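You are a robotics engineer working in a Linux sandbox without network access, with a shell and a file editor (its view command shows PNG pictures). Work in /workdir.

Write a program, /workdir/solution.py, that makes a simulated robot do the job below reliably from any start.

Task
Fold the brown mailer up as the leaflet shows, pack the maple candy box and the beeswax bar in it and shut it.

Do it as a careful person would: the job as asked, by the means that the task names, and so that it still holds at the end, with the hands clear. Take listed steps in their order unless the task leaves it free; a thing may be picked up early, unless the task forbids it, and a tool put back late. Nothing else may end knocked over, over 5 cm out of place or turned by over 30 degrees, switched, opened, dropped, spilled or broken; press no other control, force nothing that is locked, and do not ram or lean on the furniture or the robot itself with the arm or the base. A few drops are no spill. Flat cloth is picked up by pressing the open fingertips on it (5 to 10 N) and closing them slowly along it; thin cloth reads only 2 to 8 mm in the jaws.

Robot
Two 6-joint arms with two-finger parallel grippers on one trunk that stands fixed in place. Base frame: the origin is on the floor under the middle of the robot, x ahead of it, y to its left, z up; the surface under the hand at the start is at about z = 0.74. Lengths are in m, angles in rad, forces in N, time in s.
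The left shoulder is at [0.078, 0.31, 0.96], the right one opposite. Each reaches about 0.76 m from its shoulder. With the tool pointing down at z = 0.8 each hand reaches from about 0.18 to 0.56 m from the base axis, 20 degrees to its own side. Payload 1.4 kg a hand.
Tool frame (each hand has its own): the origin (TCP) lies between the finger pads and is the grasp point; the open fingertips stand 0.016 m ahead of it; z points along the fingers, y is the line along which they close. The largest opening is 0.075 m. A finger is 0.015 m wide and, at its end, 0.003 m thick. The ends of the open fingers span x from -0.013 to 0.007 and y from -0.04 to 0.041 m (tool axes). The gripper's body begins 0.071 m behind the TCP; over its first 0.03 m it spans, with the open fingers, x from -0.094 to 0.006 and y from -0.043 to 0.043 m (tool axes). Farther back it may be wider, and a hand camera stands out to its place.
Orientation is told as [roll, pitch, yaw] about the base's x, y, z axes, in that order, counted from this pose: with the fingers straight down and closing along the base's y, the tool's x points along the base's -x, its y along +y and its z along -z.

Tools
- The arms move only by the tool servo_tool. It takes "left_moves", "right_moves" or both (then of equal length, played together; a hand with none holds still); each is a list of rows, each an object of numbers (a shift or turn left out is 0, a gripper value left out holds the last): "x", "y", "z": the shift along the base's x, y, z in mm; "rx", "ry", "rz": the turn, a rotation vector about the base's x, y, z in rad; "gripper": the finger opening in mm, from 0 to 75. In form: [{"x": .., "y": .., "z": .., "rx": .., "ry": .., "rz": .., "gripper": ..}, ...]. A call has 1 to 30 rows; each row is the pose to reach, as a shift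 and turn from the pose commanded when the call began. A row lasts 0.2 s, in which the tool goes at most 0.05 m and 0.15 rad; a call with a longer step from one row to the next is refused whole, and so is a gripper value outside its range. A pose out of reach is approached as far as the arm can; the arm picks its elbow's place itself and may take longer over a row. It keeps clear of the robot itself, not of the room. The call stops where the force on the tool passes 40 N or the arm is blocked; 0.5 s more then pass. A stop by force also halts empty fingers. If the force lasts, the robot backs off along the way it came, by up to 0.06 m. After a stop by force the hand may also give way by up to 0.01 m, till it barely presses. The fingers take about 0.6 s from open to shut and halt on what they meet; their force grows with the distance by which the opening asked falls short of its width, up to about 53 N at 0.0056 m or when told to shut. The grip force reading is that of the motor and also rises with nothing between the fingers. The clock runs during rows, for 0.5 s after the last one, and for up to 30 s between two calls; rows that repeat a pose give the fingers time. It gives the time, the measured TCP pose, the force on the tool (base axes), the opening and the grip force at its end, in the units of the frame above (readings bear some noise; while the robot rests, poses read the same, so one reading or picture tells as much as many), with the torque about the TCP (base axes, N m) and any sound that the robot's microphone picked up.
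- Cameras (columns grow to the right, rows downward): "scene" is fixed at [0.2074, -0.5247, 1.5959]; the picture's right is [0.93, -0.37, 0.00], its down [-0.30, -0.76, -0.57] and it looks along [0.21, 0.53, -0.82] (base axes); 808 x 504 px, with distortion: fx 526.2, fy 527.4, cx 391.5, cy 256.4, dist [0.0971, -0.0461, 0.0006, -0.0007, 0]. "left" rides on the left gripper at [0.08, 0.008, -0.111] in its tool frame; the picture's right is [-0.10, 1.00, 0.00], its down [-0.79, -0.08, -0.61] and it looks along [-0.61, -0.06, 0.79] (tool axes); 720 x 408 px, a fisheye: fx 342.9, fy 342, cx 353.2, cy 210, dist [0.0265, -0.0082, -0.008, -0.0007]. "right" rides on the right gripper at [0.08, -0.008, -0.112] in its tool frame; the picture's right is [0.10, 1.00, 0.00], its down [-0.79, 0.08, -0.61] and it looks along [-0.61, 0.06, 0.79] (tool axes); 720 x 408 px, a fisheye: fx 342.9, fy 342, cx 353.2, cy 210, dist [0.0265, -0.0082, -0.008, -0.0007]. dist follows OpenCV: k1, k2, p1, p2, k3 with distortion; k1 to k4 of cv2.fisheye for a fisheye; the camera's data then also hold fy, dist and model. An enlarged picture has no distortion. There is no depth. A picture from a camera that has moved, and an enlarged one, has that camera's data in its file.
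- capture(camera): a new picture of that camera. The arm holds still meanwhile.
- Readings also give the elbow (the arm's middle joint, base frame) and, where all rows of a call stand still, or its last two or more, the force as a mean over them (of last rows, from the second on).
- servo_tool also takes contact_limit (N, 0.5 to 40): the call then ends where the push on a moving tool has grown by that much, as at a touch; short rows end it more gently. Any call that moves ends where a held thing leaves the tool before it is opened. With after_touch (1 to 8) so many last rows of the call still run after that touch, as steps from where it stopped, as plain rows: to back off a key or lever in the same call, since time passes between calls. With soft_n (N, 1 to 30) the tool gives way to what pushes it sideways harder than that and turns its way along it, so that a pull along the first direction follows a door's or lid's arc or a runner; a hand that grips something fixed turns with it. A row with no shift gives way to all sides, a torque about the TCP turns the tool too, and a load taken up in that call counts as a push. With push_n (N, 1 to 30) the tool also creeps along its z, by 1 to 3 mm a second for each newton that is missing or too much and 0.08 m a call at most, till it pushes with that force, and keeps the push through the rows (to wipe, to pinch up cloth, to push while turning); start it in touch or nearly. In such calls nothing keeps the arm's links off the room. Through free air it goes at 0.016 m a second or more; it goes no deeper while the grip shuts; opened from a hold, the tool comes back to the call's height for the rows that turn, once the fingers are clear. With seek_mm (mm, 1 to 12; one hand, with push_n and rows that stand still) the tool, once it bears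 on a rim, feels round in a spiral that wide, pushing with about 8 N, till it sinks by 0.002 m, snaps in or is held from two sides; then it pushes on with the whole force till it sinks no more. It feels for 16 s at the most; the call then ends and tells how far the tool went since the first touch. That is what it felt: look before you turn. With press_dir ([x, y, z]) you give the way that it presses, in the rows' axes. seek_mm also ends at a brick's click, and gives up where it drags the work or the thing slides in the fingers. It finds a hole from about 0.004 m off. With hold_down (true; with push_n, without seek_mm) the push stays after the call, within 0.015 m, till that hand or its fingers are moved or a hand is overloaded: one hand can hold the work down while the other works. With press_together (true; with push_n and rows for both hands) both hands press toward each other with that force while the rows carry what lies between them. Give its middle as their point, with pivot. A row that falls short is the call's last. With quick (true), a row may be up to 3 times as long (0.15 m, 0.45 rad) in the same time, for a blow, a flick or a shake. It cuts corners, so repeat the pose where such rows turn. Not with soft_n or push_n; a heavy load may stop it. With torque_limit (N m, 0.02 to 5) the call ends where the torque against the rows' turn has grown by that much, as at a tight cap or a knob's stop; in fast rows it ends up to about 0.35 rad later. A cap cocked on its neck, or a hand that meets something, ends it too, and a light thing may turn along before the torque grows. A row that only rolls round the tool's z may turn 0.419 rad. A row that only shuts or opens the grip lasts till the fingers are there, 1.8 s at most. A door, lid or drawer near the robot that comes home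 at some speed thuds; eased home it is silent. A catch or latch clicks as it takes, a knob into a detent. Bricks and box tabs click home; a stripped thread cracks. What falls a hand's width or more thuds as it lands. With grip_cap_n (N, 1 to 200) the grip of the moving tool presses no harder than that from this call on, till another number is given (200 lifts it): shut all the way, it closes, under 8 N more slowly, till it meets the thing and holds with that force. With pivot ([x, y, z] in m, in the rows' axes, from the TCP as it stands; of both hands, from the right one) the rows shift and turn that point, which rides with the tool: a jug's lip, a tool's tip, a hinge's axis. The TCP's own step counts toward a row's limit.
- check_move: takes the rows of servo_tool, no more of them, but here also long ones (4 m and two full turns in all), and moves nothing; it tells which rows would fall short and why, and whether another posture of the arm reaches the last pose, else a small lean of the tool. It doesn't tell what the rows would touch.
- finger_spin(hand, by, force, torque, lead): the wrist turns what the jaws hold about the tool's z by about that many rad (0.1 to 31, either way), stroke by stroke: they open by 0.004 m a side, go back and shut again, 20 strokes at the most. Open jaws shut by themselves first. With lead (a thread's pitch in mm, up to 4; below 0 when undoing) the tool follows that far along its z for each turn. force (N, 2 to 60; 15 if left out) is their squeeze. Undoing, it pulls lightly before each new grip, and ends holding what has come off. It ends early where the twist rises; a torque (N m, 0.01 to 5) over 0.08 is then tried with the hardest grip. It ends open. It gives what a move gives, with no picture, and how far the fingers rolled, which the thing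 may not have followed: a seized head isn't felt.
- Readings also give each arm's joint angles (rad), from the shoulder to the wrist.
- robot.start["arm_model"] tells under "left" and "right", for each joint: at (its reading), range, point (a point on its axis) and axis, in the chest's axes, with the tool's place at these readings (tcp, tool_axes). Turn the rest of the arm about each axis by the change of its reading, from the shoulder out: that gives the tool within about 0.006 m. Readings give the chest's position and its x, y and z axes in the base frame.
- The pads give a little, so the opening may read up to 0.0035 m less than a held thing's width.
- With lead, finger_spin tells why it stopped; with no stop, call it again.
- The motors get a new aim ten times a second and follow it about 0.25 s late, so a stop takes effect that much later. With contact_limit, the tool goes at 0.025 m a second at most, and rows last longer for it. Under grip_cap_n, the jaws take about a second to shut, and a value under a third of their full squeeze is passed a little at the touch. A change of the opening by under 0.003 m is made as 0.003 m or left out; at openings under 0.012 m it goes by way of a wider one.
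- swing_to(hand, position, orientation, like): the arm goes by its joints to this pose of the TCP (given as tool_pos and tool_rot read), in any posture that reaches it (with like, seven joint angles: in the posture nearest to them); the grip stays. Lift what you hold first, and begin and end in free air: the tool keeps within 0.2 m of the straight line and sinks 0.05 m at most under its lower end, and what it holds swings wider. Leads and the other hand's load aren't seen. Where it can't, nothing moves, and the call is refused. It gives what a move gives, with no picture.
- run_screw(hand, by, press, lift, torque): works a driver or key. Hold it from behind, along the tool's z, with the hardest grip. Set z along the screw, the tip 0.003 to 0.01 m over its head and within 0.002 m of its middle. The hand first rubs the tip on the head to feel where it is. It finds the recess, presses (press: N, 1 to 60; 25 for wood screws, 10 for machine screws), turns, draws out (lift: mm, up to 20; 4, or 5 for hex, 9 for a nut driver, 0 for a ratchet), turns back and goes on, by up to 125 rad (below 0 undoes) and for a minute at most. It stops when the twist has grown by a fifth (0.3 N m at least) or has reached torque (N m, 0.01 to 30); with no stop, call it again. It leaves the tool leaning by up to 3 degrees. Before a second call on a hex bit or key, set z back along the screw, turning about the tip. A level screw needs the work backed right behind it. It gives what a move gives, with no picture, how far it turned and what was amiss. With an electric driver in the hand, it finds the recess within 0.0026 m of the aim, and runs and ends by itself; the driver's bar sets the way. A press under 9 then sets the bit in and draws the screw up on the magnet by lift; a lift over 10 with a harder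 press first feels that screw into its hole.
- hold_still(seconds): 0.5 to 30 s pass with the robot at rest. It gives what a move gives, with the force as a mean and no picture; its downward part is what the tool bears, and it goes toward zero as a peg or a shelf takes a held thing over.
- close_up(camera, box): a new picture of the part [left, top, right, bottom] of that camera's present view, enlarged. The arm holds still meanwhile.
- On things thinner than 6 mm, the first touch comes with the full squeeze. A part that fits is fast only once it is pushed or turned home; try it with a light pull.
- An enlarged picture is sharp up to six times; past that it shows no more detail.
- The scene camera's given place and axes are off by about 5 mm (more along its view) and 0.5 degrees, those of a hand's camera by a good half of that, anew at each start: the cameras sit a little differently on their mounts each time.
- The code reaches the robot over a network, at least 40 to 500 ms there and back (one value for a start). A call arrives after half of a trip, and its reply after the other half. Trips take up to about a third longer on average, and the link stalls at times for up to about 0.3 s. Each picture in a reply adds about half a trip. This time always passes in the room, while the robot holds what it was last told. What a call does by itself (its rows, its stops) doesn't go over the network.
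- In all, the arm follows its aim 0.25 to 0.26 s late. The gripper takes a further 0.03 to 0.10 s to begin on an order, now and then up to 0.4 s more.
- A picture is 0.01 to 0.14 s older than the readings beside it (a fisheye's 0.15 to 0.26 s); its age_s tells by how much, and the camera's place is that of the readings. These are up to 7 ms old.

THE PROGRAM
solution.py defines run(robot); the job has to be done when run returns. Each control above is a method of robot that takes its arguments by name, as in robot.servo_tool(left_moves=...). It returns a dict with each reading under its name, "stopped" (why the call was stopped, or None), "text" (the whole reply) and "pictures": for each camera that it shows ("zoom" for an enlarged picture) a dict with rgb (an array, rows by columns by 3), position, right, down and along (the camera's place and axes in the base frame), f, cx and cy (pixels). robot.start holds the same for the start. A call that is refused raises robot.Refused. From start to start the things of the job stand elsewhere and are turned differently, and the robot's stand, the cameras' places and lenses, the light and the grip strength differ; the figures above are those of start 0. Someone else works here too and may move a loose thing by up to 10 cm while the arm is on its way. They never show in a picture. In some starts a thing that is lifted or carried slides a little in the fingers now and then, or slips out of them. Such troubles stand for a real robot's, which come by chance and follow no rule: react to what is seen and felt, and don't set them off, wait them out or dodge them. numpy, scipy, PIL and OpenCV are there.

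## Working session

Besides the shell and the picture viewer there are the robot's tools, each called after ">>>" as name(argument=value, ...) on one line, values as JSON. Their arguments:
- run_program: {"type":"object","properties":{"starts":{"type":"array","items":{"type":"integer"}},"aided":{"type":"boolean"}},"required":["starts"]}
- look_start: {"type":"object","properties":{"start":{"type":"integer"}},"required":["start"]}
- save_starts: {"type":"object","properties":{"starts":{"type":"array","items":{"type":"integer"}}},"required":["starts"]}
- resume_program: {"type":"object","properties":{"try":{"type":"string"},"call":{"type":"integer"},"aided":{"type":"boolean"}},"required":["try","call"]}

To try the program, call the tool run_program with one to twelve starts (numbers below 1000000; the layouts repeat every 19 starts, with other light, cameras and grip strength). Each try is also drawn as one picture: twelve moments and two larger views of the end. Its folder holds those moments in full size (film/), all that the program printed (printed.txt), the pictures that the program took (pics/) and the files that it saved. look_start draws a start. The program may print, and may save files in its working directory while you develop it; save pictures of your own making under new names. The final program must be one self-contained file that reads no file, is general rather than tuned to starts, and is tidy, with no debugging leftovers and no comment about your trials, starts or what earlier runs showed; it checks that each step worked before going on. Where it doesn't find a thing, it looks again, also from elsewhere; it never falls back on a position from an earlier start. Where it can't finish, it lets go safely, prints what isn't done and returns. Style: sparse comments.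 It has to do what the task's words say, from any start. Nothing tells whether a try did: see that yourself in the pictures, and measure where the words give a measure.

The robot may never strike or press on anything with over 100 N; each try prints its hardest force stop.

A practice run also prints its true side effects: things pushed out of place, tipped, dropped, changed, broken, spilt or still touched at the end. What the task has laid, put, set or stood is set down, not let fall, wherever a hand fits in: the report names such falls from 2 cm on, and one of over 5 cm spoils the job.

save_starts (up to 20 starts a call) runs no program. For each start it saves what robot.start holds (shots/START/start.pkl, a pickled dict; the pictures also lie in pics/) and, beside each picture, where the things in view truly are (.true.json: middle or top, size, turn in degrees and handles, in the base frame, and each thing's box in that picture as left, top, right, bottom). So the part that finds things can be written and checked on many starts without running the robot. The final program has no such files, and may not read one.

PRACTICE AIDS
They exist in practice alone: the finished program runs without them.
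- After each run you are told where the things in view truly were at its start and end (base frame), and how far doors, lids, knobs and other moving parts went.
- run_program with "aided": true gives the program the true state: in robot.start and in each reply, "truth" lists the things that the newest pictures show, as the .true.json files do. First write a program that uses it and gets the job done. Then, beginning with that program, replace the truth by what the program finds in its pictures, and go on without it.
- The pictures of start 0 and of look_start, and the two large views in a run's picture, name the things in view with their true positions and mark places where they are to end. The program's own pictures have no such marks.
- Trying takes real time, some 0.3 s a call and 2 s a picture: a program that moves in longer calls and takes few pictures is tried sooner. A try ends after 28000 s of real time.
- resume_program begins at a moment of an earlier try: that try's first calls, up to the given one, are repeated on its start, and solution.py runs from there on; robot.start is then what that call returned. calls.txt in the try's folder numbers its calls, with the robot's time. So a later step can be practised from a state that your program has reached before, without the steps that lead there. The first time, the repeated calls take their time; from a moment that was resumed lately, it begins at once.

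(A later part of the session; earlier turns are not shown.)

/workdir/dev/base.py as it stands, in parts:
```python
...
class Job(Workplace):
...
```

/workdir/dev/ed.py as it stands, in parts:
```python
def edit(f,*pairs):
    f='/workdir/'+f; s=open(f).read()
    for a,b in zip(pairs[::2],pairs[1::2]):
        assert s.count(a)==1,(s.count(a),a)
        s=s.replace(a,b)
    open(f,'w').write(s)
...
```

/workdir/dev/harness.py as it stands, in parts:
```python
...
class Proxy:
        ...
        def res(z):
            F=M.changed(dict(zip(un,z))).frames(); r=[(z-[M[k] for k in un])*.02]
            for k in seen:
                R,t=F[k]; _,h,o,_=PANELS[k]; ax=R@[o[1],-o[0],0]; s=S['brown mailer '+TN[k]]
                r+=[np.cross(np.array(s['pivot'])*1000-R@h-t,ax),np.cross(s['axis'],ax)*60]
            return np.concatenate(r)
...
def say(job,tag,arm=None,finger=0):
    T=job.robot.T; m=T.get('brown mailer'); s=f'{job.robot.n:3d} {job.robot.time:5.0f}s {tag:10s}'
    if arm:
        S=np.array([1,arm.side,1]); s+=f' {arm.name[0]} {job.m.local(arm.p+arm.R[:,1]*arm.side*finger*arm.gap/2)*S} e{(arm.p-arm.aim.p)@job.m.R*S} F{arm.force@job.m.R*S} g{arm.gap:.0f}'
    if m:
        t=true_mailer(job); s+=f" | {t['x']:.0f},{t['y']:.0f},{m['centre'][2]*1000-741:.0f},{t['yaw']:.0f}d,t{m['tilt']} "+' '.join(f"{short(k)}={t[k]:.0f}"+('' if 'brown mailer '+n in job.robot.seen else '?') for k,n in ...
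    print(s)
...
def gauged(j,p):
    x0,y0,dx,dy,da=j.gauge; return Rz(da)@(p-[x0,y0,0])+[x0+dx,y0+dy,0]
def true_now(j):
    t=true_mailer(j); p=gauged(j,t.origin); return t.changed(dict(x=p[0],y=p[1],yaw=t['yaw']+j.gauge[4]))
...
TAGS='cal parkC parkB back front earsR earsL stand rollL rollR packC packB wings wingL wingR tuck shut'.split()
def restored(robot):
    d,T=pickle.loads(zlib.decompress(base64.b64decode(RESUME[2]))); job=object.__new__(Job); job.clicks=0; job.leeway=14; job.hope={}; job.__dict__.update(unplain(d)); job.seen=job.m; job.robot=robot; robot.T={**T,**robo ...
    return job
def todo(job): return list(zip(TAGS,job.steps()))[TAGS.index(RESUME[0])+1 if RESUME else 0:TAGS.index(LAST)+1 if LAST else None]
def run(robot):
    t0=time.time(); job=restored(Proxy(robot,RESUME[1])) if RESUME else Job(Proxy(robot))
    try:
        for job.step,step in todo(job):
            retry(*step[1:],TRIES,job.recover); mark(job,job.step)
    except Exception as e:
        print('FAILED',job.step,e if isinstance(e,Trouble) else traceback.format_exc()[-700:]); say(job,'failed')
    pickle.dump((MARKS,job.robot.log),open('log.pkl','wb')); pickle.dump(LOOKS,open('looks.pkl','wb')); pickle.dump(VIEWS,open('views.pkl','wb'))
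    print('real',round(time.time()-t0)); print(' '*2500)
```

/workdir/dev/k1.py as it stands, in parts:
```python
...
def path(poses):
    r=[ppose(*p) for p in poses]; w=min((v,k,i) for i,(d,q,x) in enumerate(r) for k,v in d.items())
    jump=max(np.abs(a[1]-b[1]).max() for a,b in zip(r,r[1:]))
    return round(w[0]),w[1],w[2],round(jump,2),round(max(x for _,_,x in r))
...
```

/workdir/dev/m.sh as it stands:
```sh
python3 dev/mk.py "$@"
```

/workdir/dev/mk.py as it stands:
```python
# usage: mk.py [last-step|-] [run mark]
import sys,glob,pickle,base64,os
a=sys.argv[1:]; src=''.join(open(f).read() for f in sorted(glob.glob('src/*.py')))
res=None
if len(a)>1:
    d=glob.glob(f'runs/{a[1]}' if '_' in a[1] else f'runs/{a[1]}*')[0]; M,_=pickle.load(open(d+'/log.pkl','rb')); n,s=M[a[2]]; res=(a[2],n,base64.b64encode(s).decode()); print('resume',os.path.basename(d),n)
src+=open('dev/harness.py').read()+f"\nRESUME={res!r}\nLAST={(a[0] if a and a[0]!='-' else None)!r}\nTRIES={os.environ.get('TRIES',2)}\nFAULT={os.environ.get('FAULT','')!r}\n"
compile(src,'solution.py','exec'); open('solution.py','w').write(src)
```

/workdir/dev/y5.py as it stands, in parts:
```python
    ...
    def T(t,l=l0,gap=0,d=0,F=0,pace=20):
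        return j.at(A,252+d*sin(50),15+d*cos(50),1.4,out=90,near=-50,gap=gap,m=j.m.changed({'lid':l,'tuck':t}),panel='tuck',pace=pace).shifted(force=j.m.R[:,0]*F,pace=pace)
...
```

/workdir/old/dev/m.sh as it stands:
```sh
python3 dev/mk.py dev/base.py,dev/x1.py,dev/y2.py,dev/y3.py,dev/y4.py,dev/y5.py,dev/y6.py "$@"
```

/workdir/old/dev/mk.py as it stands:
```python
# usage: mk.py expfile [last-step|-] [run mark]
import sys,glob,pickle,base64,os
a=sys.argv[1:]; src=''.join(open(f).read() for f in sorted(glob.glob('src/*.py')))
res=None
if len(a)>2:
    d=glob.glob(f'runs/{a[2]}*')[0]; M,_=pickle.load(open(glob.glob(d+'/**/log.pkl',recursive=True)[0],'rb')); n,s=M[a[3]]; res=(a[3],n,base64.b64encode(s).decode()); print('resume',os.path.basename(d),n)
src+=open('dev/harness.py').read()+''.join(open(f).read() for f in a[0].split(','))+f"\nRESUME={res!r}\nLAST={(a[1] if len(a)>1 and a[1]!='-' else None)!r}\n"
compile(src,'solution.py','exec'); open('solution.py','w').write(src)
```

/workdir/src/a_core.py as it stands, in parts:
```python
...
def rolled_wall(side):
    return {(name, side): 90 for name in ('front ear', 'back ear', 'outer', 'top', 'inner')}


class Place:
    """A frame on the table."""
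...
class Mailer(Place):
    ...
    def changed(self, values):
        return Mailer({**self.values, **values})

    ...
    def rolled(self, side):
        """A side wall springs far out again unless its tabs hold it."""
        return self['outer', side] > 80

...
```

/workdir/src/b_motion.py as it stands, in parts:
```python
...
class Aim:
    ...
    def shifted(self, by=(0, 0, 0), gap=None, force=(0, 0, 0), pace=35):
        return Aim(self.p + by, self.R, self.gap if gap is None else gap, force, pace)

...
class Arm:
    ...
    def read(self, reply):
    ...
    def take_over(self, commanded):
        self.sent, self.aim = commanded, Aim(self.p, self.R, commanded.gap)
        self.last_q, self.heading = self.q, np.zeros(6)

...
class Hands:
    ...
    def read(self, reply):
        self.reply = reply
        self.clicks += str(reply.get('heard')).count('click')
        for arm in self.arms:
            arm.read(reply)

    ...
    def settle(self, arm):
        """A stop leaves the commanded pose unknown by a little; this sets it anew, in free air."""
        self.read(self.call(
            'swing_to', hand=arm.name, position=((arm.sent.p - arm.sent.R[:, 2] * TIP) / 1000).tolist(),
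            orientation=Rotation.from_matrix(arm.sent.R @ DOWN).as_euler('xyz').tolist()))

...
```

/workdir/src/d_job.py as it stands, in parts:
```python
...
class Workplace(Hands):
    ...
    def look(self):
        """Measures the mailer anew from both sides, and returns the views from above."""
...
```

```bash
cd /workdir && cat > dev/seq.py <<'E'
import sys,glob,re
for n in sys.argv[1:]:
  for d in sorted(glob.glob(f'runs/{n}_*')):
    L=[l.split() for l in open(d+'/calls.txt')]
    s=''.join({'servo_tool':'s','capture':'c','swing_to':'W','hold_still':'h'}[l[3]] for l in L)
    s=re.sub(r'^sc(s+cc)+','',s).replace('sccscc',' | ')
    print(d[5:], re.sub('s+',lambda m:str(len(m[0])),s))
E
python3 dev/seq.py 108
```

```text
108_start100 1c8c9 | 2 | 7 | 11h2 | 2 | 9 | 6h3 | 5 | 4h3h2 | 4h3h2 | 6h2 | 1WW14 | 1WW14 | 3c9 | 3c9 | 3h1 | 4h3 | 4h3 | 5h3 | 13 | 13h3 | 
108_start101 1c8c10 | 2 | 7 | 12h2 | 2 | 9 | 6h3 | 5 | 4h3h2 | 4h3h2 | 6h2 | 1WW14 | 1WW14 | 3c9 | 3c9 | 3h1 | 4h3 | 4h3 | 5h3 | 13h3 | 
108_start102 1c8c10 | 2 | 7 | 11h2 | 2 | 2 | 9 | 6h3 | 5 | 4h3h2 | 4h3h2 | 6h2 | 1WW14 | 1WW14 | 3c9 | 3c7WW |  | 1c10c9 | 5 | 3h1 | 4h3 | 4h3 | 5h3 | 13h3 | 
108_start103 1c8c9 | 2 | 7 | 11h2 | 2 | 2 | 9 | 6h3 | 5 | 4h3h2 | 4h3h2 | 6h2 | 1WW14 | 1WW14 | 3c1cc1c9 | 3c9 | 3h1 | 4h3 | 4h3 | 5h3 | 13 | 13 | 13 | 13 | 13 | 13h3 | 
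108_start104 1c1c8c9 | 7 | 10h2 | 2 | 2 | 2 | 9 | 6h3 | 5 | 4h3h2 | 4h3h2 | 6h2 | 1WW14 | 1WW14 | 3c9 | 3c7WW |  | 1c10c9 | 3h1 | 4h3 | 4h3 | 5h3 | 13h3 | 
108_start105 1c8c10 | 2 | 7 | 11h2 | 2 | 2 | 9 | 6h3 | 5 | 4h3h2 | 4h3h2 | 6h2 | 1WW14 | 1WW14 | 3c9 | 3c9 | 3h1 | 4h3 | 4h3 | 5h3 | 13h3 | 
108_start106 1c8c9 | 7 | 11h2 | 2 | 2 | 2 | 9 | 9 | 6h3 | 5 | 4h3h2 | 4h3h2 | 6h2 | 1WW14 | 1WW14 | 3c9 | 3c8WW |  | 1c10c9 | 3h1 | 4h3 | 4h3 | 5h3 | 13h3 | 
108_start107 1c8c9 | 7 | 10h2 | 2 | 2 | 2 | 9 | 6h3 | 5 | 4h3h2 | 4h3h2 | 6h2 | 1WW14 | 1WW14 | 3c9 | 3c9 | 3h1 | 4h3 | 4h3 | 5h3 | 13h3 | 
108_start108 1c8c14 | 11h2 | 2 | 2 | 9 | 6h3 | 5 | 4h3h2 | 4h3h2 | 6h2 | 1WW14 | 1WW14 | 3c9 | 3c9 | 3h1 | 4h3 | 4h3 | 5h3 | 13h3 | 
108_start109 1c8c9 | 2 | 7 | 9h2 | 2 | 9 | 6h3 | 5 | 4h3h2 | 4h3h2 | 6h2 | 1WW14 | 1WW14 | 3c1c9 | 3c9 | 3h1 | 4h3 | 4h3 | 5h3 | 13h3 | 
108_start110 1c | 1c8c10 | 7 | 11h2 | 2 | 2 | 9 | 6h3 | 5 | 4h3h2 | 4h3h2 | 6h2 | 1WW14 | 1WW14 | 3c9 | 3c7WW |  | 1c10c9 | 3h1 | 4h3 | 4h3 | 5h3 | 13h3 | 
108_start111 1c8c9 | 7 | 11h2 | 2 | 2 | 9 | 6h3 | 5 | 4h3h2 | 4h3h2 | 6h2 | 1WW14 | 1WW14 | 9c9 | 3c9 | 3h1 | 4h3 | 4h3 | 5h3 | 12 | 4h3 | 12 | 4h3 | 13 | 5 | 4h3 | 5h3 | 13 | 5 | 4h3 | 13h3 | 6WW | 6WW | 4h2 | 3WW | 3
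```

```bash
cd /workdir && python3 dev/seq.py 104 102 101 098 095 | sed -E 's/^([^ ]+) ([^|]*).*WW1[0-9] \|/\1 \2 ... /'; python3 - <<'E'
from PIL import Image, ImageDraw
import glob,os
d='runs/108_start103/pics/'
fs=sorted(glob.glob(d+'*.png'))[-28:]
groups=[fs[i:i+4] for i in range(0,len(fs),4)]
sel=[groups[i] for i in (0,1,4,5)]
im=Image.new('RGB',(4*480,len(sel)*320))
for r,g in enumerate(sel):
    for c,f in enumerate(g):
        p=Image.open(f).crop((180,30,540,270)).resize((480,320),Image.LANCZOS); ImageDraw.Draw(p).text((3,3),os.path.basename(f),fill='yellow'); im.paste(p,(c*480,r*320))
im.save('/tmp/m0.png')
E
```

```text
104_start62 1c8c12WW  ...  3c9 | 3c9 | 3h1 | 4h3 | 4h3 | 5h3 | 13h3 | 
104_start63 1c7WW  ...  3c9 | 3c9 | 3h1 | 4h3 | 4h3 | 5h3 | 13h3 | 
104_start64 1c8c10  ...  3c7WW |  | 1c7WW |  | 3c1c9 | 3c9 | 5 | 3h1 | 4h3 | 4h3 | 5h3 | 13h3 | 
104_start65 1c8c10  ...  3c9 | 3c9 | 3h1 | 4h3 | 4h3 | 5h3 | 13h3 | 
104_start66 1c8c12WW  ...  3c9 | 3c9 | 3h1 | 4h3 | 4h3 | 5h3 | 13h3 | 
104_start67 1c8c10  ...  3c9 | 3c9 | 3h1 | 4h3 | 4h3 | 5h3 | 13h3 | 
104_start68 1c1cc1c8c9  ...  3c9 | 3c9 | 3h1 | 4h3 | 4h3 | 5h3 | 13h3 | 
104_start69 1c8c9  ...  3c9 | 3c9 | 3h1 | 4h3 | 4h3 | 5h3 | 13h3 | 
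104_start72 1c8c12WW  ...  3c9 | 3c9 | 3h1 | 4h3 | 4h3 | 5h3 | 13h3 | 
104_start80 1c8c13WW  ...  3c9 | 3c9 | 3h1 | 4h3 | 4h3 | 5h3 | 13h3 | 
102_start51 1c8c14  ...  3c1c9 | 3c9 | 3h1 | 4h3 | 4h3 | 5h3 | 13h3 | 
102_start52 1c8c10  ...  3c9 | 3c9 | 3h1 | 4h3 | 4h3 | 5h3 | 13h3 | 
102_start54 1c8c9  ...  3c9 | 3c9 | 3h1 | 4h3 | 4h3 | 5h3 | 13h3 | 
102_start55 1c8c9  ...  3c9 | 3c9 | 3h1 | 4h3 | 4h3 | 5h3 | 13h3 | 
102_start56 1c8c9  ...  3c1c9 | 3c9 | 3h1 | 4h3 | 4h3 | 4h3 | 5h3 | 13h3 | 
102_start57 1c8c9  ...  3c9 | 3c9 | 3h1 | 4h3 | 4h3 | 5h3 | 13h3 | 
102_start58 1c8c9  ...  3c9 | 3c9 | 3h1 | 4h3 | 4h3 | 5h3 | 13h3 | 
102_start59 1c8c9  ...  3c9 | 3c9 | 3h1 | 4h3 | 4h3 | 5h3 | 13h3 | 
102_start60 1c8c10  ...  3c9 | 3c9 | 3h1 | 4h3 | 4h3 | 5h3 | 13h3 | 
102_start61 1c8c12WW  ...  3c9 | 3c9 | 3h1 | 4h3 | 4h3 | 5h3 | 5WW | 13h3 | 
101_start40 1c8c10  ...  3c7WW |  | 1c10c9 | 3c9 | 5 | 3h1 | 4h2 | 4h2 | 4h2 | 5h3 | 13h3 | 
101_start42 1c8c10  ...  3c9 | 3c9 | 3h1 | 4h2 | 4h2 | 5h3 | 13h3 | 
101_start48 1c8c10  ...  3c9 | 3c9 | 3h1 | 4h2 | 4h2 | 4h2 | 4h2 | 5h3 | 13h3 | 
101_start49 1c8c9  ...  3c6WW |  | 1c10c9 | 3c9 | 5 | 3h1 | 4h2 | 4h2 | 5h3 | 13h3 | 
101_start50 1c8c9  ...  3c9 | 3c9 | 3h1 | 4h2 | 4h2 | 4h2 | 5h3 | 13h3 | 
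101_start51 1c8c14  ...  3c9 | 3c9 | 3h1 | 4h2 | 4h2 | 4h2 | 4h2 | 5 | 4h2 | 5h3 | 13h3 | 
101_start52 1c8c10  ...  3c9 | 3c9 | 3h1 | 4h2 | 4h2 | 4h2 | 5h3 | 13 | 4h2 | 5 | 13h3 | 
101_start53 1c8c10  ...  3c9 | 3c9 | 3h1 | 4h2 | 4h2 | 4h2 | 5h3 | 13h3 | 
101_start54 1c8c9  ...  3c9 | 3c9 | 3h1 | 4h2 | 4h2 | 4h2 | 5 | 4h2 | 5h3 | 13h3 | 
101_start55 1c8c9  ...  3c7WW |  | 1c10c9 | 3c9 | 5 | 3h1 | 4h2 | 4h2 | 4h2 | 5h3 | 13h3 | 
098_start38 1c7WW  ...  3c9 | 3c9 | 3h1 | 4h2 | 4h2 | 5h3 | 7h2 | 
098_start39 1c1cc1c8c9  ...  3c9 | 3c9 | 3h1 | 4h2 | 4h2 | 5h3 | 7h2 | 5WW | 5WW | 5WW | 3WW | 5WW | 5WW | 5WW | 3WW | 5WW | 5WW | 5 | 7h2 | 
098_start40 1c8c10 | 7 | 12h2 | 3 | 2 | 9 | 2 | 8WW | 2 | 8WW | 3WW | 2 | 8WW | 2 | 8WW | 2 | 8WW | 3WW | 2 | 8WW | 2 | 8WW | 2 | 8WW | 3WW | 2 | 8WW | 2 | 8WW | 2 | 8WW | 3WW | 
098_start41 1c8c10  ...  3c9 | 3c9 | 3h1 | 4h2 | 4h2 | 5h3 | 7h2 | 
098_start42 1c8c12WW  ...  3c9 | 3c9 | 3h1 | 4h2 | 4h2 | 5h3 | 7h2 | 
098_start43 1c8c9  ...  3c7WW |  | 1c10c9 | 3c9 | 3h1 | 4h2 | 4h2 | 5h3 | 7h2 | 
098_start44 1c8c10  ...  3c7WW |  | 1c7WW |  | 1c10c9 | 3c9 | 3h1 | 4h2 | 4h2 | 5h3 | 7h2 | 
098_start45 1c8c9  ...  3c9 | 3c9 | 3h1 | 4h2 | 4h2 | 5h3 | 7h2 | 
098_start46 1c8c9  ...  3c9 | 3c9 | 3h1 | 4h2 | 4h2 | 5h3 | 7h2 | 
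098_start47 1c8c9  ...  3c9 | 3c9 | 3h1 | 4h2 | 4h2 | 5h3 | 7h2 | 
095_start15 1c8c10  ...  3c9 | 3c9 | 3h1 | 4h2 | 4h2 | 5h3 | 6h2 | 4h2 | 5 | 6h2 | 
095_start18 1c8c9  ...  3c9 | 3c9 | 3h1 | 4h2 | 4h2 | 5h3 | 6h2 | 4h2 | 6WW | 
095_start23 1c8c10  ...  3c9 | 3c9 | 3h1 | 4h2 | 4h2 | 5h3 | 6h2 | 6WW | 
095_start28 1c8c9  ...  3c9 | 3c9 | 3h1 | 4h2 | 4h2 | 5h3 | 6h2 | 4h2 | 6WW | 
095_start33 1c8c10  ...  3c9 | 3c9 | 3h1 | 4h2 | 4h2 | 5h3 | 6h2 | 4h2 | 5 | 6h2 | 
095_start36 1c8c9  ...  3c9 | 3c9 | 3h1 | 4h2 | 4h2 | 5h3 | 6h2 | 4h2 | 5 | 6h2 | 
```

View /tmp/m0.png

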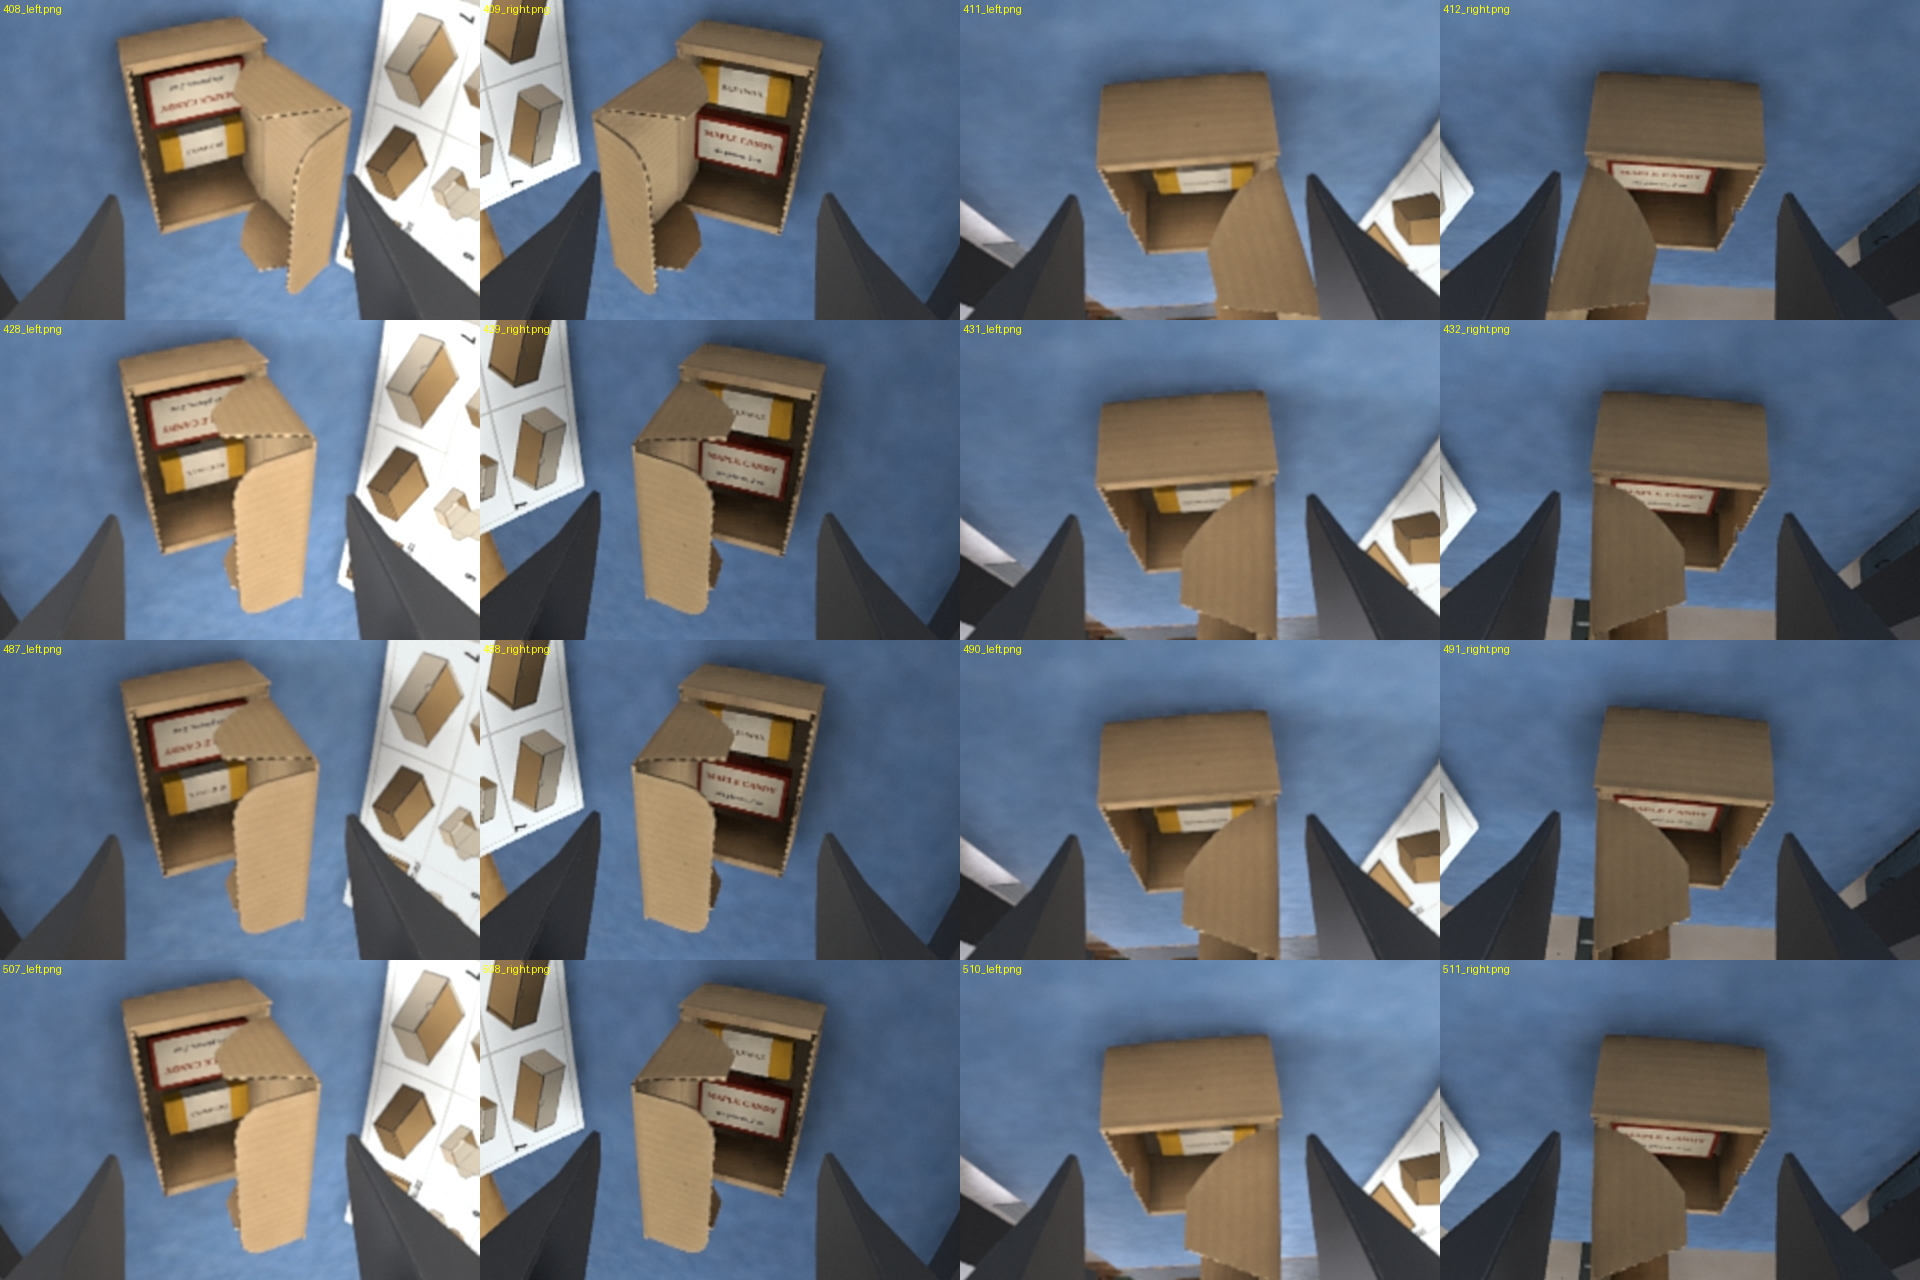

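```bash
cd /workdir && python3 - <<'E'
exec(open('dev/ed.py').read())
edit('dev/harness.py','''job.left,job.right=job.arms
    return job''','''job.left,job.right=job.arms
    if 'graft' in FAULT:
        job.step='graft'
        for arm in job.arms:
            arm.read(robot.start); arm.sent=arm.reading.shifted(gap=75); arm.read(robot.start); arm.take_over(arm.sent)
        for arm in job.arms: job.settle(arm)
        for c in ('scene','left','right'): robot.capture(camera=c)
        m=true_now(job); k=TAGS.index(RESUME[0])
        for side in (1,-1):
            if m.rolled(side) or k>=9: m=m.changed(rolled_wall(side)|{'front':89,'back':89})
        job.m=job.seen=m; job.hope={}
        for it in job.items:
            t=robot.T[it.name]; it.place=Place(*gauged(job,np.array(t['centre'])*1000)[:2],0)
        job.look()
    return job''')
edit('dev/mk.py',"; print('resume',os.path.basename(d),n)","""; print('resume',os.path.basename(d),n)
    if len(a)>3: res=(a[3],int(a[4]),res[2]); os.environ['FAULT']=os.environ.get('FAULT','')+' graft'""")
E
cat dev/ed.py; dev/m.sh cal; for s in 103 100; do awk '$1>=335' runs/108_start$s/calls.txt | awk '{printf "%s:%s ", $1,substr($4,1,1)}'; echo; done
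```

```text
def edit(f,*pairs):
    f='/workdir/'+f; s=open(f).read()
    for a,b in zip(pairs[::2],pairs[1::2]):
        assert s.count(a)==1,(s.count(a),a)
        s=s.replace(a,b)
    open(f,'w').write(s)
def between(f,a,b,new):
    f='/workdir/'+f; s=open(f).read(); i=s.index(a); j=s.index(b,i) if b else len(s); open(f,'w').write(s[:i]+new+s[j:])
335:c 336:s 337:s 338:s 339:s 340:h 341:s 342:s 343:s 344:s 345:c 346:c 347:s 348:c 349:c 350:s 351:s 352:s 353:s 354:s 355:h 356:s 357:s 358:s 359:s 360:c 361:c 362:s 363:c 364:c 365:s 366:s 367:s 368:s 369:s 370:s 371:s 372:s 373:s 374:s 375:s 376:s 377:s 378:s 379:c 380:c 381:s 382:c 383:c 384:s 385:s 386:s 387:s 388:s 389:s 390:s 391:s 392:s 393:s 394:s 395:s 396:s 397:s 398:c 399:c 400:s 401:c 402:c 403:s 404:s 405:s 406:s 407:s 408:s 409:s 410:s 411:s 412:s 413:s 414:s 415:s 416:s 417:c 418:c 419:s 420:c 421:c 422:s 423:s 424:s 425:s 426:s 427:s 428:s 429:s 430:s 431:s 432:s 433:s 434:s 435:s 436:c 437:c 438:s 439:c 440:c 441:s 442:s 443:s 444:s 445:s 446:s 447:s 448:s 449:s 450:s 451:s 452:s 453:s 454:s 455:c 456:c 457:s 458:c 459:c 460:s 461:s 462:s 463:s 464:s 465:s 466:s 467:s 468:s 469:s 470:s 471:s 472:s 473:h 474:s 475:s 476:s 477:s 478:c 479:c 480:s 481:c 482:c 
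335:c 336:c 337:s 338:s 339:s 340:s 341:s 342:h 343:s 344:s 345:s 346:s 347:c 348:c 349:s 350:c 351:c 352:s 353:s 354:s 355:s 356:s 357:s 358:s 359:s 360:s 361:s 362:s 363:s 364:s 365:s 366:c 367:c 368:s 369:c 370:c 371:s 372:s 373:s 374:s 375:s 376:s 377:s 378:s 379:s 380:s 381:s 382:s 383:s 384:h 385:s 386:s 387:s 388:s 389:c 390:c 391:s 392:c 393:c 
```

>>> run_program(starts=[103,100], aided=true)

```text
start 103: the program ran to its end; ended at 55 s after 47 calls; force stops 0; side effects: none; picture: runs/113_start103/film.png
truly, at the start (base frame, m): brown mailer middle [0.282, -0.075, 0.741], turned -76.0 degrees; maple candy box middle [0.562, 0.224, 0.749], turned 131.0 degrees; brown mailer inside top [0.286, -0.075, 0.743], turned -76.0 degrees; beeswax bar middle [0.49, -0.401, 0.748], turned -177.0 degrees; brown mailer right inner wall middle [0.327, -0.259, 0.741], turned to 0.0 degrees (shut 90.0, open 0.0); brown mailer right wall top middle [0.319, -0.226, 0.741], turned to 0.0 degrees (shut 90.0, open 0.0); brown mailer right front ear middle [0.226, -0.201, 0.741], turned to -0.0 degrees (shut 90.0, open 0.0); brown mailer right outer wall middle [0.31, -0.192, 0.741], turned to -0.0 degrees (shut 90.0, open 0.0); brown mailer left inner wall middle [0.237, 0.108, 0.741], turned to 0.0 degrees (shut 90.0, open 0.0)
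truly, at the end (base frame, m): brown mailer middle [0.282, -0.075, 0.741], turned -76.0 degrees; maple candy box middle [0.562, 0.224, 0.749], turned 131.0 degrees; brown mailer inside top [0.286, -0.075, 0.743], turned -76.0 degrees; beeswax bar middle [0.49, -0.401, 0.748], turned -177.0 degrees; brown mailer right inner wall middle [0.327, -0.259, 0.741], turned to 0.0 degrees (shut 90.0, open 0.0); brown mailer right wall top middle [0.319, -0.226, 0.741], turned to 0.0 degrees (shut 90.0, open 0.0); brown mailer right outer wall middle [0.31, -0.192, 0.741], turned to -0.0 degrees (shut 90.0, open 0.0); brown mailer right back ear middle [0.39, -0.161, 0.741], turned to 0.0 degrees (shut 90.0, open 0.0); brown mailer right front ear middle [0.226, -0.201, 0.741], turned to -0.0 degrees (shut 90.0, open 0.0); brown mailer right lid wing middle [0.471, -0.133, 0.741], turned to 0.0 degrees (shut 90.0, open 0.0); brown mailer left inner wall middle [0.237, 0.108, 0.741], turned to 0.0 degrees (shut 90.0, open 0.0); brown mailer back wall middle [0.365, -0.055, 0.741], turned to -0.0 degrees (shut 90.0, open 0.0); brown mailer left lid wing middle [0.423, 0.062, 0.741], turned to 0.0 degrees (shut 90.0, open 0.0); brown mailer left back ear middle [0.338, 0.05, 0.741], turned to 0.0 degrees (shut 90.0, open 0.0); brown mailer left wall top middle [0.245, 0.075, 0.741], turned to 0.0 degrees (shut 90.0, open 0.0); brown mailer front wall middle [0.199, -0.096, 0.741], turned to 0.0 degrees (shut 90.0, open 0.0)
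truly, parts that move: brown mailer right inner wall turns from 90 (shut) to 0 (open) degrees: 0 at the start, 0 to 0 on the way, 0 at the end; brown mailer right wall top turns from 90 (shut) to 0 (open) degrees: 0 at the start, 0 to 0 on the way, 0 at the end; brown mailer right front ear turns from 90 (shut) to 0 (open) degrees: -0 at the start, -0 to -0 on the way, -0 at the end; brown mailer right outer wall turns from 90 (shut) to 0 (open) degrees: -0 at the start, -0 to -0 on the way, -0 at the end; brown mailer left inner wall turns from 90 (shut) to 0 (open) degrees: 0 at the start, 0 to 0 on the way, 0 at the end; brown mailer right back ear turns from 90 (shut) to 0 (open) degrees: 0 at the start, 0 to 0 on the way, 0 at the end; brown mailer right lid wing turns from 90 (shut) to 0 (open) degrees: 0 at the start, 0 to 0 on the way, 0 at the end; brown mailer front wall turns from 90 (shut) to 0 (open) degrees: 0 at the start, 0 to 0 on the way, 0 at the end

start 100: the program ran to its end; ended at 52 s after 47 calls; force stops 0; side effects: none; picture: runs/113_start100/film.png
truly, at the start (base frame, m): brown mailer middle [0.343, 0.1, 0.741], turned -98.0 degrees; maple candy box middle [0.53, 0.317, 0.749], turned 69.0 degrees; brown mailer inside top [0.347, 0.1, 0.743], turned -98.0 degrees; beeswax bar middle [0.499, -0.14, 0.748], turned 108.0 degrees; end wall middle [0.365, -0.73, 0.798], turned -90.0 degrees; comb frame middle [0.365, -0.77, 0.792], turned -90.0 degrees; brown mailer left inner wall middle [0.368, 0.288, 0.741], turned to 0.0 degrees (shut 90.0, open 0.0); entrance wall middle [0.365, -0.81, 0.798], turned -90.0 degrees; brown mailer left wall top middle [0.364, 0.254, 0.741], turned to 0.0 degrees (shut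 90.0, open 0.0); brown mailer left front ear middle [0.274, 0.219, 0.741], turned to -0.0 degrees (shut 90.0, open 0.0); notched hive wall middle [0.475, -0.83, 0.798], turned -90.0 degrees; comb frame middle [0.365, -0.85, 0.792], turned -90.0 degrees; brown mailer right inner wall middle [0.319, -0.087, 0.741], turned to 0.0 degrees (shut 90.0, open 0.0); brown mailer left outer wall middle [0.359, 0.219, 0.741], turned to -0.0 degrees (shut 90.0, open 0.0); hive parts stand middle [0.415, -0.83, 0.755], turned -90.0 degrees; notched hive wall middle [0.52, -0.83, 0.798], turned -90.0 degrees
truly, at the end (base frame, m): brown mailer middle [0.343, 0.1, 0.741], turned -98.0 degrees; maple candy box middle [0.53, 0.317, 0.749], turned 69.0 degrees; brown mailer inside top [0.347, 0.1, 0.743], turned -98.0 degrees; beeswax bar middle [0.499, -0.14, 0.748], turned 108.0 degrees; brown mailer left inner wall middle [0.368, 0.288, 0.741], turned to 0.0 degrees (shut 90.0, open 0.0); brown mailer left wall top middle [0.364, 0.254, 0.741], turned to 0.0 degrees (shut 90.0, open 0.0); brown mailer left outer wall middle [0.359, 0.219, 0.741], turned to -0.0 degrees (shut 90.0, open 0.0); brown mailer left back ear middle [0.441, 0.197, 0.741], turned to 0.0 degrees (shut 90.0, open 0.0); brown mailer left front ear middle [0.274, 0.219, 0.741], turned to -0.0 degrees (shut 90.0, open 0.0); brown mailer left lid wing middle [0.525, 0.178, 0.741], turned to 0.0 degrees (shut 90.0, open 0.0); brown mailer back wall middle [0.428, 0.089, 0.741], turned to -0.0 degrees (shut 90.0, open 0.0); brown mailer right inner wall middle [0.319, -0.087, 0.741], turned to 0.0 degrees (shut 90.0, open 0.0); brown mailer front wall middle [0.259, 0.111, 0.741], turned to 0.0 degrees (shut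 90.0, open 0.0); brown mailer right wall top middle [0.323, -0.053, 0.741], turned to 0.0 degrees (shut 90.0, open 0.0); brown mailer lid middle [0.511, 0.078, 0.741], turned to -0.0 degrees (shut 90.0, open 0.0); brown mailer right back ear middle [0.413, -0.018, 0.741], turned to 0.0 degrees (shut 90.0, open 0.0)
truly, parts that move: brown mailer left inner wall turns from 90 (shut) to 0 (open) degrees: 0 at the start, 0 to 0 on the way, 0 at the end; brown mailer left wall top turns from 90 (shut) to 0 (open) degrees: 0 at the start, 0 to 0 on the way, 0 at the end; brown mailer left front ear turns from 90 (shut) to 0 (open) degrees: -0 at the start, -0 to -0 on the way, -0 at the end; brown mailer right inner wall turns from 90 (shut) to 0 (open) degrees: 0 at the start, 0 to 0 on the way, 0 at the end; brown mailer left outer wall turns from 90 (shut) to 0 (open) degrees: -0 at the start, -0 to -0 on the way, -0 at the end; brown mailer left back ear turns from 90 (shut) to 0 (open) degrees: 0 at the start, 0 to 0 on the way, 0 at the end; brown mailer front wall turns from 90 (shut) to 0 (open) degrees: 0 at the start, 0 to 0 on the way, 0 at the end; brown mailer left lid wing turns from 90 (shut) to 0 (open) degrees: 0 at the start, 0 to 0 on the way, 0 at the end
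```

```bash
cd /workdir && TRIES=3 dev/m.sh shut 113_start103 cal tuck 364
```

```text
resume 113_start103 47
```

>>> resume_program(try="108_start103", call=364, aided=true)

```text
start 103: the program ran to its end; ended at 960 s after 34 calls; force stops 0; side effects: none; picture: runs/114_start103/film.png
truly, at the start (base frame, m): brown mailer middle [0.282, -0.075, 0.741], turned -76.0 degrees; maple candy box middle [0.562, 0.224, 0.749], turned 131.0 degrees; brown mailer inside top [0.286, -0.075, 0.743], turned -76.0 degrees; beeswax bar middle [0.49, -0.401, 0.748], turned -177.0 degrees; brown mailer right inner wall middle [0.327, -0.259, 0.741], turned to 0.0 degrees (shut 90.0, open 0.0); brown mailer right wall top middle [0.319, -0.226, 0.741], turned to 0.0 degrees (shut 90.0, open 0.0); brown mailer right front ear middle [0.226, -0.201, 0.741], turned to -0.0 degrees (shut 90.0, open 0.0); brown mailer right outer wall middle [0.31, -0.192, 0.741], turned to -0.0 degrees (shut 90.0, open 0.0); brown mailer left inner wall middle [0.237, 0.108, 0.741], turned to 0.0 degrees (shut 90.0, open 0.0)
truly, at the end (base frame, m): brown mailer right wall top middle [0.387, -0.083, 0.804], turned to 93.7 degrees (shut 90.0, open 0.0); brown mailer left wall top middle [0.391, 0.087, 0.804], turned to 94.9 degrees (shut 90.0, open 0.0); brown mailer right outer wall middle [0.387, -0.087, 0.773], turned to 89.6 degrees (shut 90.0, open 0.0); brown mailer left outer wall middle [0.391, 0.09, 0.773], turned to 89.6 degrees (shut 90.0, open 0.0); brown mailer right lid wing middle [0.388, -0.075, 0.779], turned to 91.2 degrees (shut 90.0, open 0.0); brown mailer right inner wall middle [0.387, -0.08, 0.773], turned to 85.6 degrees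 (shut 90.0, open 0.0); brown mailer left inner wall middle [0.391, 0.084, 0.773], turned to 85.4 degrees (shut 90.0, open 0.0); brown mailer left lid wing middle [0.392, 0.078, 0.779], turned to 92.7 degrees (shut 90.0, open 0.0); brown mailer lid middle [0.389, 0.002, 0.802], turned to 91.3 degrees (shut 90.0, open 0.0); brown mailer back wall middle [0.442, 0.0, 0.773], turned to 91.1 degrees (shut 90.0, open 0.0); brown mailer tuck flap middle [0.337, 0.003, 0.772], turned to 88.3 degrees (shut 90.0, open 0.0); brown mailer front wall middle [0.334, 0.003, 0.773], turned to 89.3 degrees (shut 90.0, open 0.0); leaflet middle [0.687, -0.101, 0.873], turned -93.0 degrees
truly, parts that move: brown mailer right inner wall turns from 90 (shut) to 0 (open) degrees: 0 at the start, 0 to 108.2 on the way, 85.6 at the end; brown mailer right wall top turns from 90 (shut) to 0 (open) degrees: 0 at the start, -0.3 to 98.6 on the way, 93.7 at the end; brown mailer right front ear turns from 90 (shut) to 0 (open) degrees: -0 at the start, -13.5 to 153.1 on the way, 89.5 at the end; brown mailer right outer wall turns from 90 (shut) to 0 (open) degrees: -0 at the start, -0 to 90.4 on the way, 89.6 at the end; brown mailer left inner wall turns from 90 (shut) to 0 (open) degrees: 0 at the start, 0 to 109.3 on the way, 85.4 at the end; brown mailer right back ear turns from 90 (shut) to 0 (open) degrees: 0 at the start, -25.4 to 152.6 on the way, 89.5 at the end; brown mailer right lid wing turns from 90 (shut) to 0 (open) degrees: 0 at the start, -24.8 to 153.9 on the way, 91.2 at the end; brown mailer front wall turns from 90 (shut) to 0 (open) degrees: 0 at the start, 0 to 141.4 on the way, 89.3 at the end
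```

```bash
cd /workdir && cut -c1-220 runs/114_start103/printed.txt | grep -v '^ *$'; echo; sed -n '/= tuck/,$p' runs/102_start52/printed.txt | cut -c1-220 | grep -v '^ *$'
```

```text
   saw graft 0 0 [-0.1  1.2  0.2] 
377   920s hold       l [-25.9  79.   71.5] e[ 2.1 -2.5  1.5] F[ 0.2 -1.7 18.4] g20 | 389,2,0,-1d,t0 front=90 back=91 lid=-11 tuck=72 Lfe=90 Lbe=90? Lo=90 Lt=95 Li=85 Lw=93 Rfe=90? Rbe=90? Ro=90 Rt=94 Ri=86? Rw=91
380   928s 12 110 0.0 r [ 24.1  -5.2 147.7] e[ 1.9 -5.2  5.8] F[-1.7  0.6  2.2] g46 | 389,2,0,-1d,t0 lid=6 tuck=110
381   929s 25 112 -0.2 r [ 10.2  -4.3 132.3] e[ 2.5 -4.3  7.6] F[-2.8  1.2  2. ] g54 | 389,2,0,-1d,t0 lid=17
382   930s 33 117 -0.4 r [ -2.5  -3.2 118.7] e[-2.4 -3.2  2.5] F[ 1.6 -2.4  1.1] g48 | 389,2,0,-1d,t0 lid=32 tuck=116
383   931s 39 124 0.0 r [ -5.7  -2.  111.9] e[-1.6 -2.   3.1] F[ 0.1 -2.3  2.6] g42 | 389,2,0,-1d,t0 lid=37 tuck=124
384   932s 43 128 0.2 r [ -7.2  -2.7 108.1] e[-1.7 -2.7  3.8] F[ 0.6 -0.7  3. ] g40 | 389,2,0,-1d,t0 lid=40 tuck=128
385   934s 52 124 0.3 r [-11.9  -2.  100. ] e[ 0.6 -2.   5.5] F[-0.1 -1.4  4. ] g43 | 389,2,0,-1d,t0 lid=46 tuck=126
386   935s 62 121 0.1 r [-16.7  -1.8  87.4] e[ 1.1 -1.8  4.9] F[-0.3 -2.8  3.3] g44 | 389,2,0,-1d,t0 lid=56 Lw=95
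387   937s 69 119 -0.1 r [-23.5  -2.4  71.1] e[-3.3 -2.4 -2.4] F[-1.3 -0.3  4.2] g45 | 389,2,0,-1d,t0 lid=71 tuck=121
389   948s held       r [-34.2   0.   63.6] e[ 9.2  0.  -2.3] F[ 0.   0.3 10.3] g75 | 389,2,0,-1d,t0 lid=91 tuck=88 Lw=93
   saw shut 1 0 [-1.1  1.5 -0.1] 
398   960s = shut     | 389,2,1,-1d,t0 
real 77

353   875s = tuck     | 386,3,1,-1d,t0 back=91? lid=-13 tuck=76
355   883s hold       l [-28.8  82.   70.9] e[-0.8 -0.5  0.9] F[-1.6  2.  20.7] g20 | 386,3,0,-1d,t0 
358   891s 12 110 0.0 r [ 24.1  -5.6 147.1] e[ 1.9 -5.6  5.3] F[-1.8  0.4  1.1] g46 | 386,2,0,-1d,t0 lid=6 tuck=110
359   893s 25 112 -0.2 r [  9.4  -5.  131.8] e[ 1.7 -5.   7. ] F[-1.6  1.2  2.5] g54 | 386,2,0,-1d,t0 lid=16
360   894s 33 117 -0.3 r [ -2.1  -3.3 119.9] e[-2.  -3.3  3.7] F[ 2.1 -0.4  2.5] g48 | 386,2,0,-1d,t0 lid=30 tuck=116
361   895s 39 124 0.0 r [ -4.2  -2.2 112.2] e[-0.2 -2.2  3.3] F[ 0.6 -2.   2.8] g44 | 386,2,0,-1d,t0 lid=35 tuck=124
362   896s 43 128 0.0 r [ -4.9  -2.  108.2] e[ 0.7 -2.   4. ] F[ 1.3 -0.8  2.4] g40 | 386,2,0,-1d,t0 lid=39 tuck=130
363   897s 52 124 -0.1 r [-10.8  -2.4  99.9] e[ 1.7 -2.4  5.3] F[ 0.4 -0.1  3.1] g43 | 386,2,0,-1d,t0 lid=45 tuck=127
364   899s 62 121 -0.2 r [-18.1  -1.8  86.1] e[-0.3 -1.8  3.6] F[-0.  -1.2  2.6] g44 | 386,2,0,-1d,t0 lid=58 tuck=124
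365   900s 69 119 -0.1 r [-24.6  -2.2  68.9] e[-4.4 -2.2 -4.6] F[ 0.3 -0.5  3.9] g47 | 386,2,0,-1d,t0 lid=72 tuck=118
367   912s held       r [-31.9   0.3  62.5] e[11.5  0.3 -3.4] F[0.8 0.4 7.3] g75 | 386,2,0,-1d,t0 lid=91 tuck=88
   saw shut 19 0 [-0.5  1.1 -0. ] 
376   923s = shut     | 386,2,0,-1d,t0 
real 1382
```

```bash
cd /workdir && python3 - <<'E'
exec(open('dev/ed.py').read())
edit('dev/harness.py','''        for arm in job.arms: job.settle(arm)
''','''        if 'probe' in FAULT:
            for c in ('scene','left','right'): robot.capture(camera=c)
            job.m=true_now(job)
            for arm in job.arms: say(job,'MARK',arm)
            print(robot.start['text'][:200],robot.start['stopped']); raise SystemExit
        for arm in job.arms: job.settle(arm)
''',"    t0=time.time(); job=restored(Proxy(robot,RESUME[1])) if RESUME else Job(Proxy(robot))\n","""    t0=time.time()
    try: job=restored(Proxy(robot,RESUME[1])) if RESUME else Job(Proxy(robot))
    except SystemExit: return
""")
E
FAULT=probe TRIES=3 dev/m.sh shut 113_start103 cal tuck 364
```

```text
resume 113_start103 47
```

>>> resume_program(try="108_start103", call=372, aided=true)

```text
start 103: the program ran to its end; ended at 923 s after 3 calls; force stops 0; side effects: gift box lid is still touched; gift box flap is still touched; gift box left dust is still touched; gift box left roll is still touched; picture: runs/115_start103/film.png
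truly, at the start (base frame, m): brown mailer middle [0.282, -0.075, 0.741], turned -76.0 degrees; maple candy box middle [0.562, 0.224, 0.749], turned 131.0 degrees; brown mailer inside top [0.286, -0.075, 0.743], turned -76.0 degrees; beeswax bar middle [0.49, -0.401, 0.748], turned -177.0 degrees; brown mailer right inner wall middle [0.327, -0.259, 0.741], turned to 0.0 degrees (shut 90.0, open 0.0); brown mailer right wall top middle [0.319, -0.226, 0.741], turned to 0.0 degrees (shut 90.0, open 0.0); brown mailer right front ear middle [0.226, -0.201, 0.741], turned to -0.0 degrees (shut 90.0, open 0.0); brown mailer right outer wall middle [0.31, -0.192, 0.741], turned to -0.0 degrees (shut 90.0, open 0.0); brown mailer left inner wall middle [0.237, 0.108, 0.741], turned to 0.0 degrees (shut 90.0, open 0.0)
truly, at the end (base frame, m): brown mailer middle [0.389, 0.002, 0.741], turned -91.0 degrees; maple candy box middle [0.396, 0.031, 0.752], turned 179.0 degrees; beeswax bar middle [0.396, -0.032, 0.751], turned 180.0 degrees; brown mailer tuck flap middle [0.38, 0.002, 0.87], turned to 129.1 degrees (shut 90.0, open 0.0); brown mailer left wall top middle [0.391, 0.087, 0.804], turned to 94.9 degrees (shut 90.0, open 0.0); brown mailer lid middle [0.416, 0.001, 0.85], turned to 28.1 degrees (shut 90.0, open 0.0); brown mailer left lid wing middle [0.397, 0.078, 0.839], turned to 92.6 degrees (shut 90.0, open 0.0); brown mailer left front ear middle [0.36, 0.088, 0.772], turned to 89.5 degrees (shut 90.0, open 0.0); brown mailer left outer wall middle [0.391, 0.09, 0.773], turned to 89.7 degrees (shut 90.0, open 0.0); brown mailer left inner wall middle [0.391, 0.084, 0.773], turned to 85.4 degrees (shut 90.0, open 0.0); brown mailer right lid wing middle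 [0.394, -0.075, 0.839], turned to 91.2 degrees (shut 90.0, open 0.0); brown mailer right wall top middle [0.388, -0.083, 0.804], turned to 93.8 degrees (shut 90.0, open 0.0); brown mailer front wall middle [0.335, 0.003, 0.773], turned to 89.5 degrees (shut 90.0, open 0.0); brown mailer back wall middle [0.443, 0.001, 0.773], turned to 91.2 degrees (shut 90.0, open 0.0); brown mailer right inner wall middle [0.388, -0.08, 0.773], turned to 85.6 degrees (shut 90.0, open 0.0); brown mailer right outer wall middle [0.388, -0.087, 0.773], turned to 89.6 degrees (shut 90.0, open 0.0)
truly, parts that move: brown mailer right inner wall turns from 90 (shut) to 0 (open) degrees: 0 at the start, 0 to 85.6 on the way, 85.6 at the end; brown mailer right wall top turns from 90 (shut) to 0 (open) degrees: 0 at the start, 0 to 93.8 on the way, 93.8 at the end; brown mailer right front ear turns from 90 (shut) to 0 (open) degrees: -0 at the start, -0 to 89.5 on the way, 89.5 at the end; brown mailer right outer wall turns from 90 (shut) to 0 (open) degrees: -0 at the start, -0 to 89.6 on the way, 89.6 at the end; brown mailer left inner wall turns from 90 (shut) to 0 (open) degrees: 0 at the start, 0 to 85.4 on the way, 85.4 at the end; brown mailer left lid wing turns from 90 (shut) to 0 (open) degrees: 92.6 at the start, 92.5 to 92.6 on the way, 92.6 at the end; brown mailer right lid wing turns from 90 (shut) to 0 (open) degrees: 91.2 at the start, 91.2 to 91.2 on the way, 91.2 at the end; brown mailer left wall top turns from 90 (shut) to 0 (open) degrees: 94.9 at the start, 94.9 to 94.9 on the way, 94.9 at the end
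367   923s MARK       l [-28.6  79.9  66.3] e[0. 0. 0.] F[-0.8  0.2 18.9] g20 | 389,2,0,-1d,t0 front=90 back=91 lid=28 tuck=129 Lfe=90 Lo=90 Lt=95 Li=85 Lw=93 Ro=90 Rt=94 Ri=86 Rw=91
367   923s MARK       r [  1.6  -3.9 115.8] e[ 0. -0.  0.] F[ 2.  -1.6  3.1] g43 | 389,2,0,-1d,t0 front=90 back=91 lid=28 tuck=129 Lfe=90 Lo=90 Lt=95 Li=85 Lw=93 Ro=90 Rt=94 Ri=86 Rw=91
time: 923.0
left_tool_pos: [0.3653, 0.098, 0.8106]
left_tool_rot: [-0.152, -1.08, -1.457]
left_wrist_force: [-0.8, 0.2, 18.9]
left_ft_torque: [-0.17, 0.01, -0.02]
left_finger_gap: 0.0198
left_gripper_ None
```

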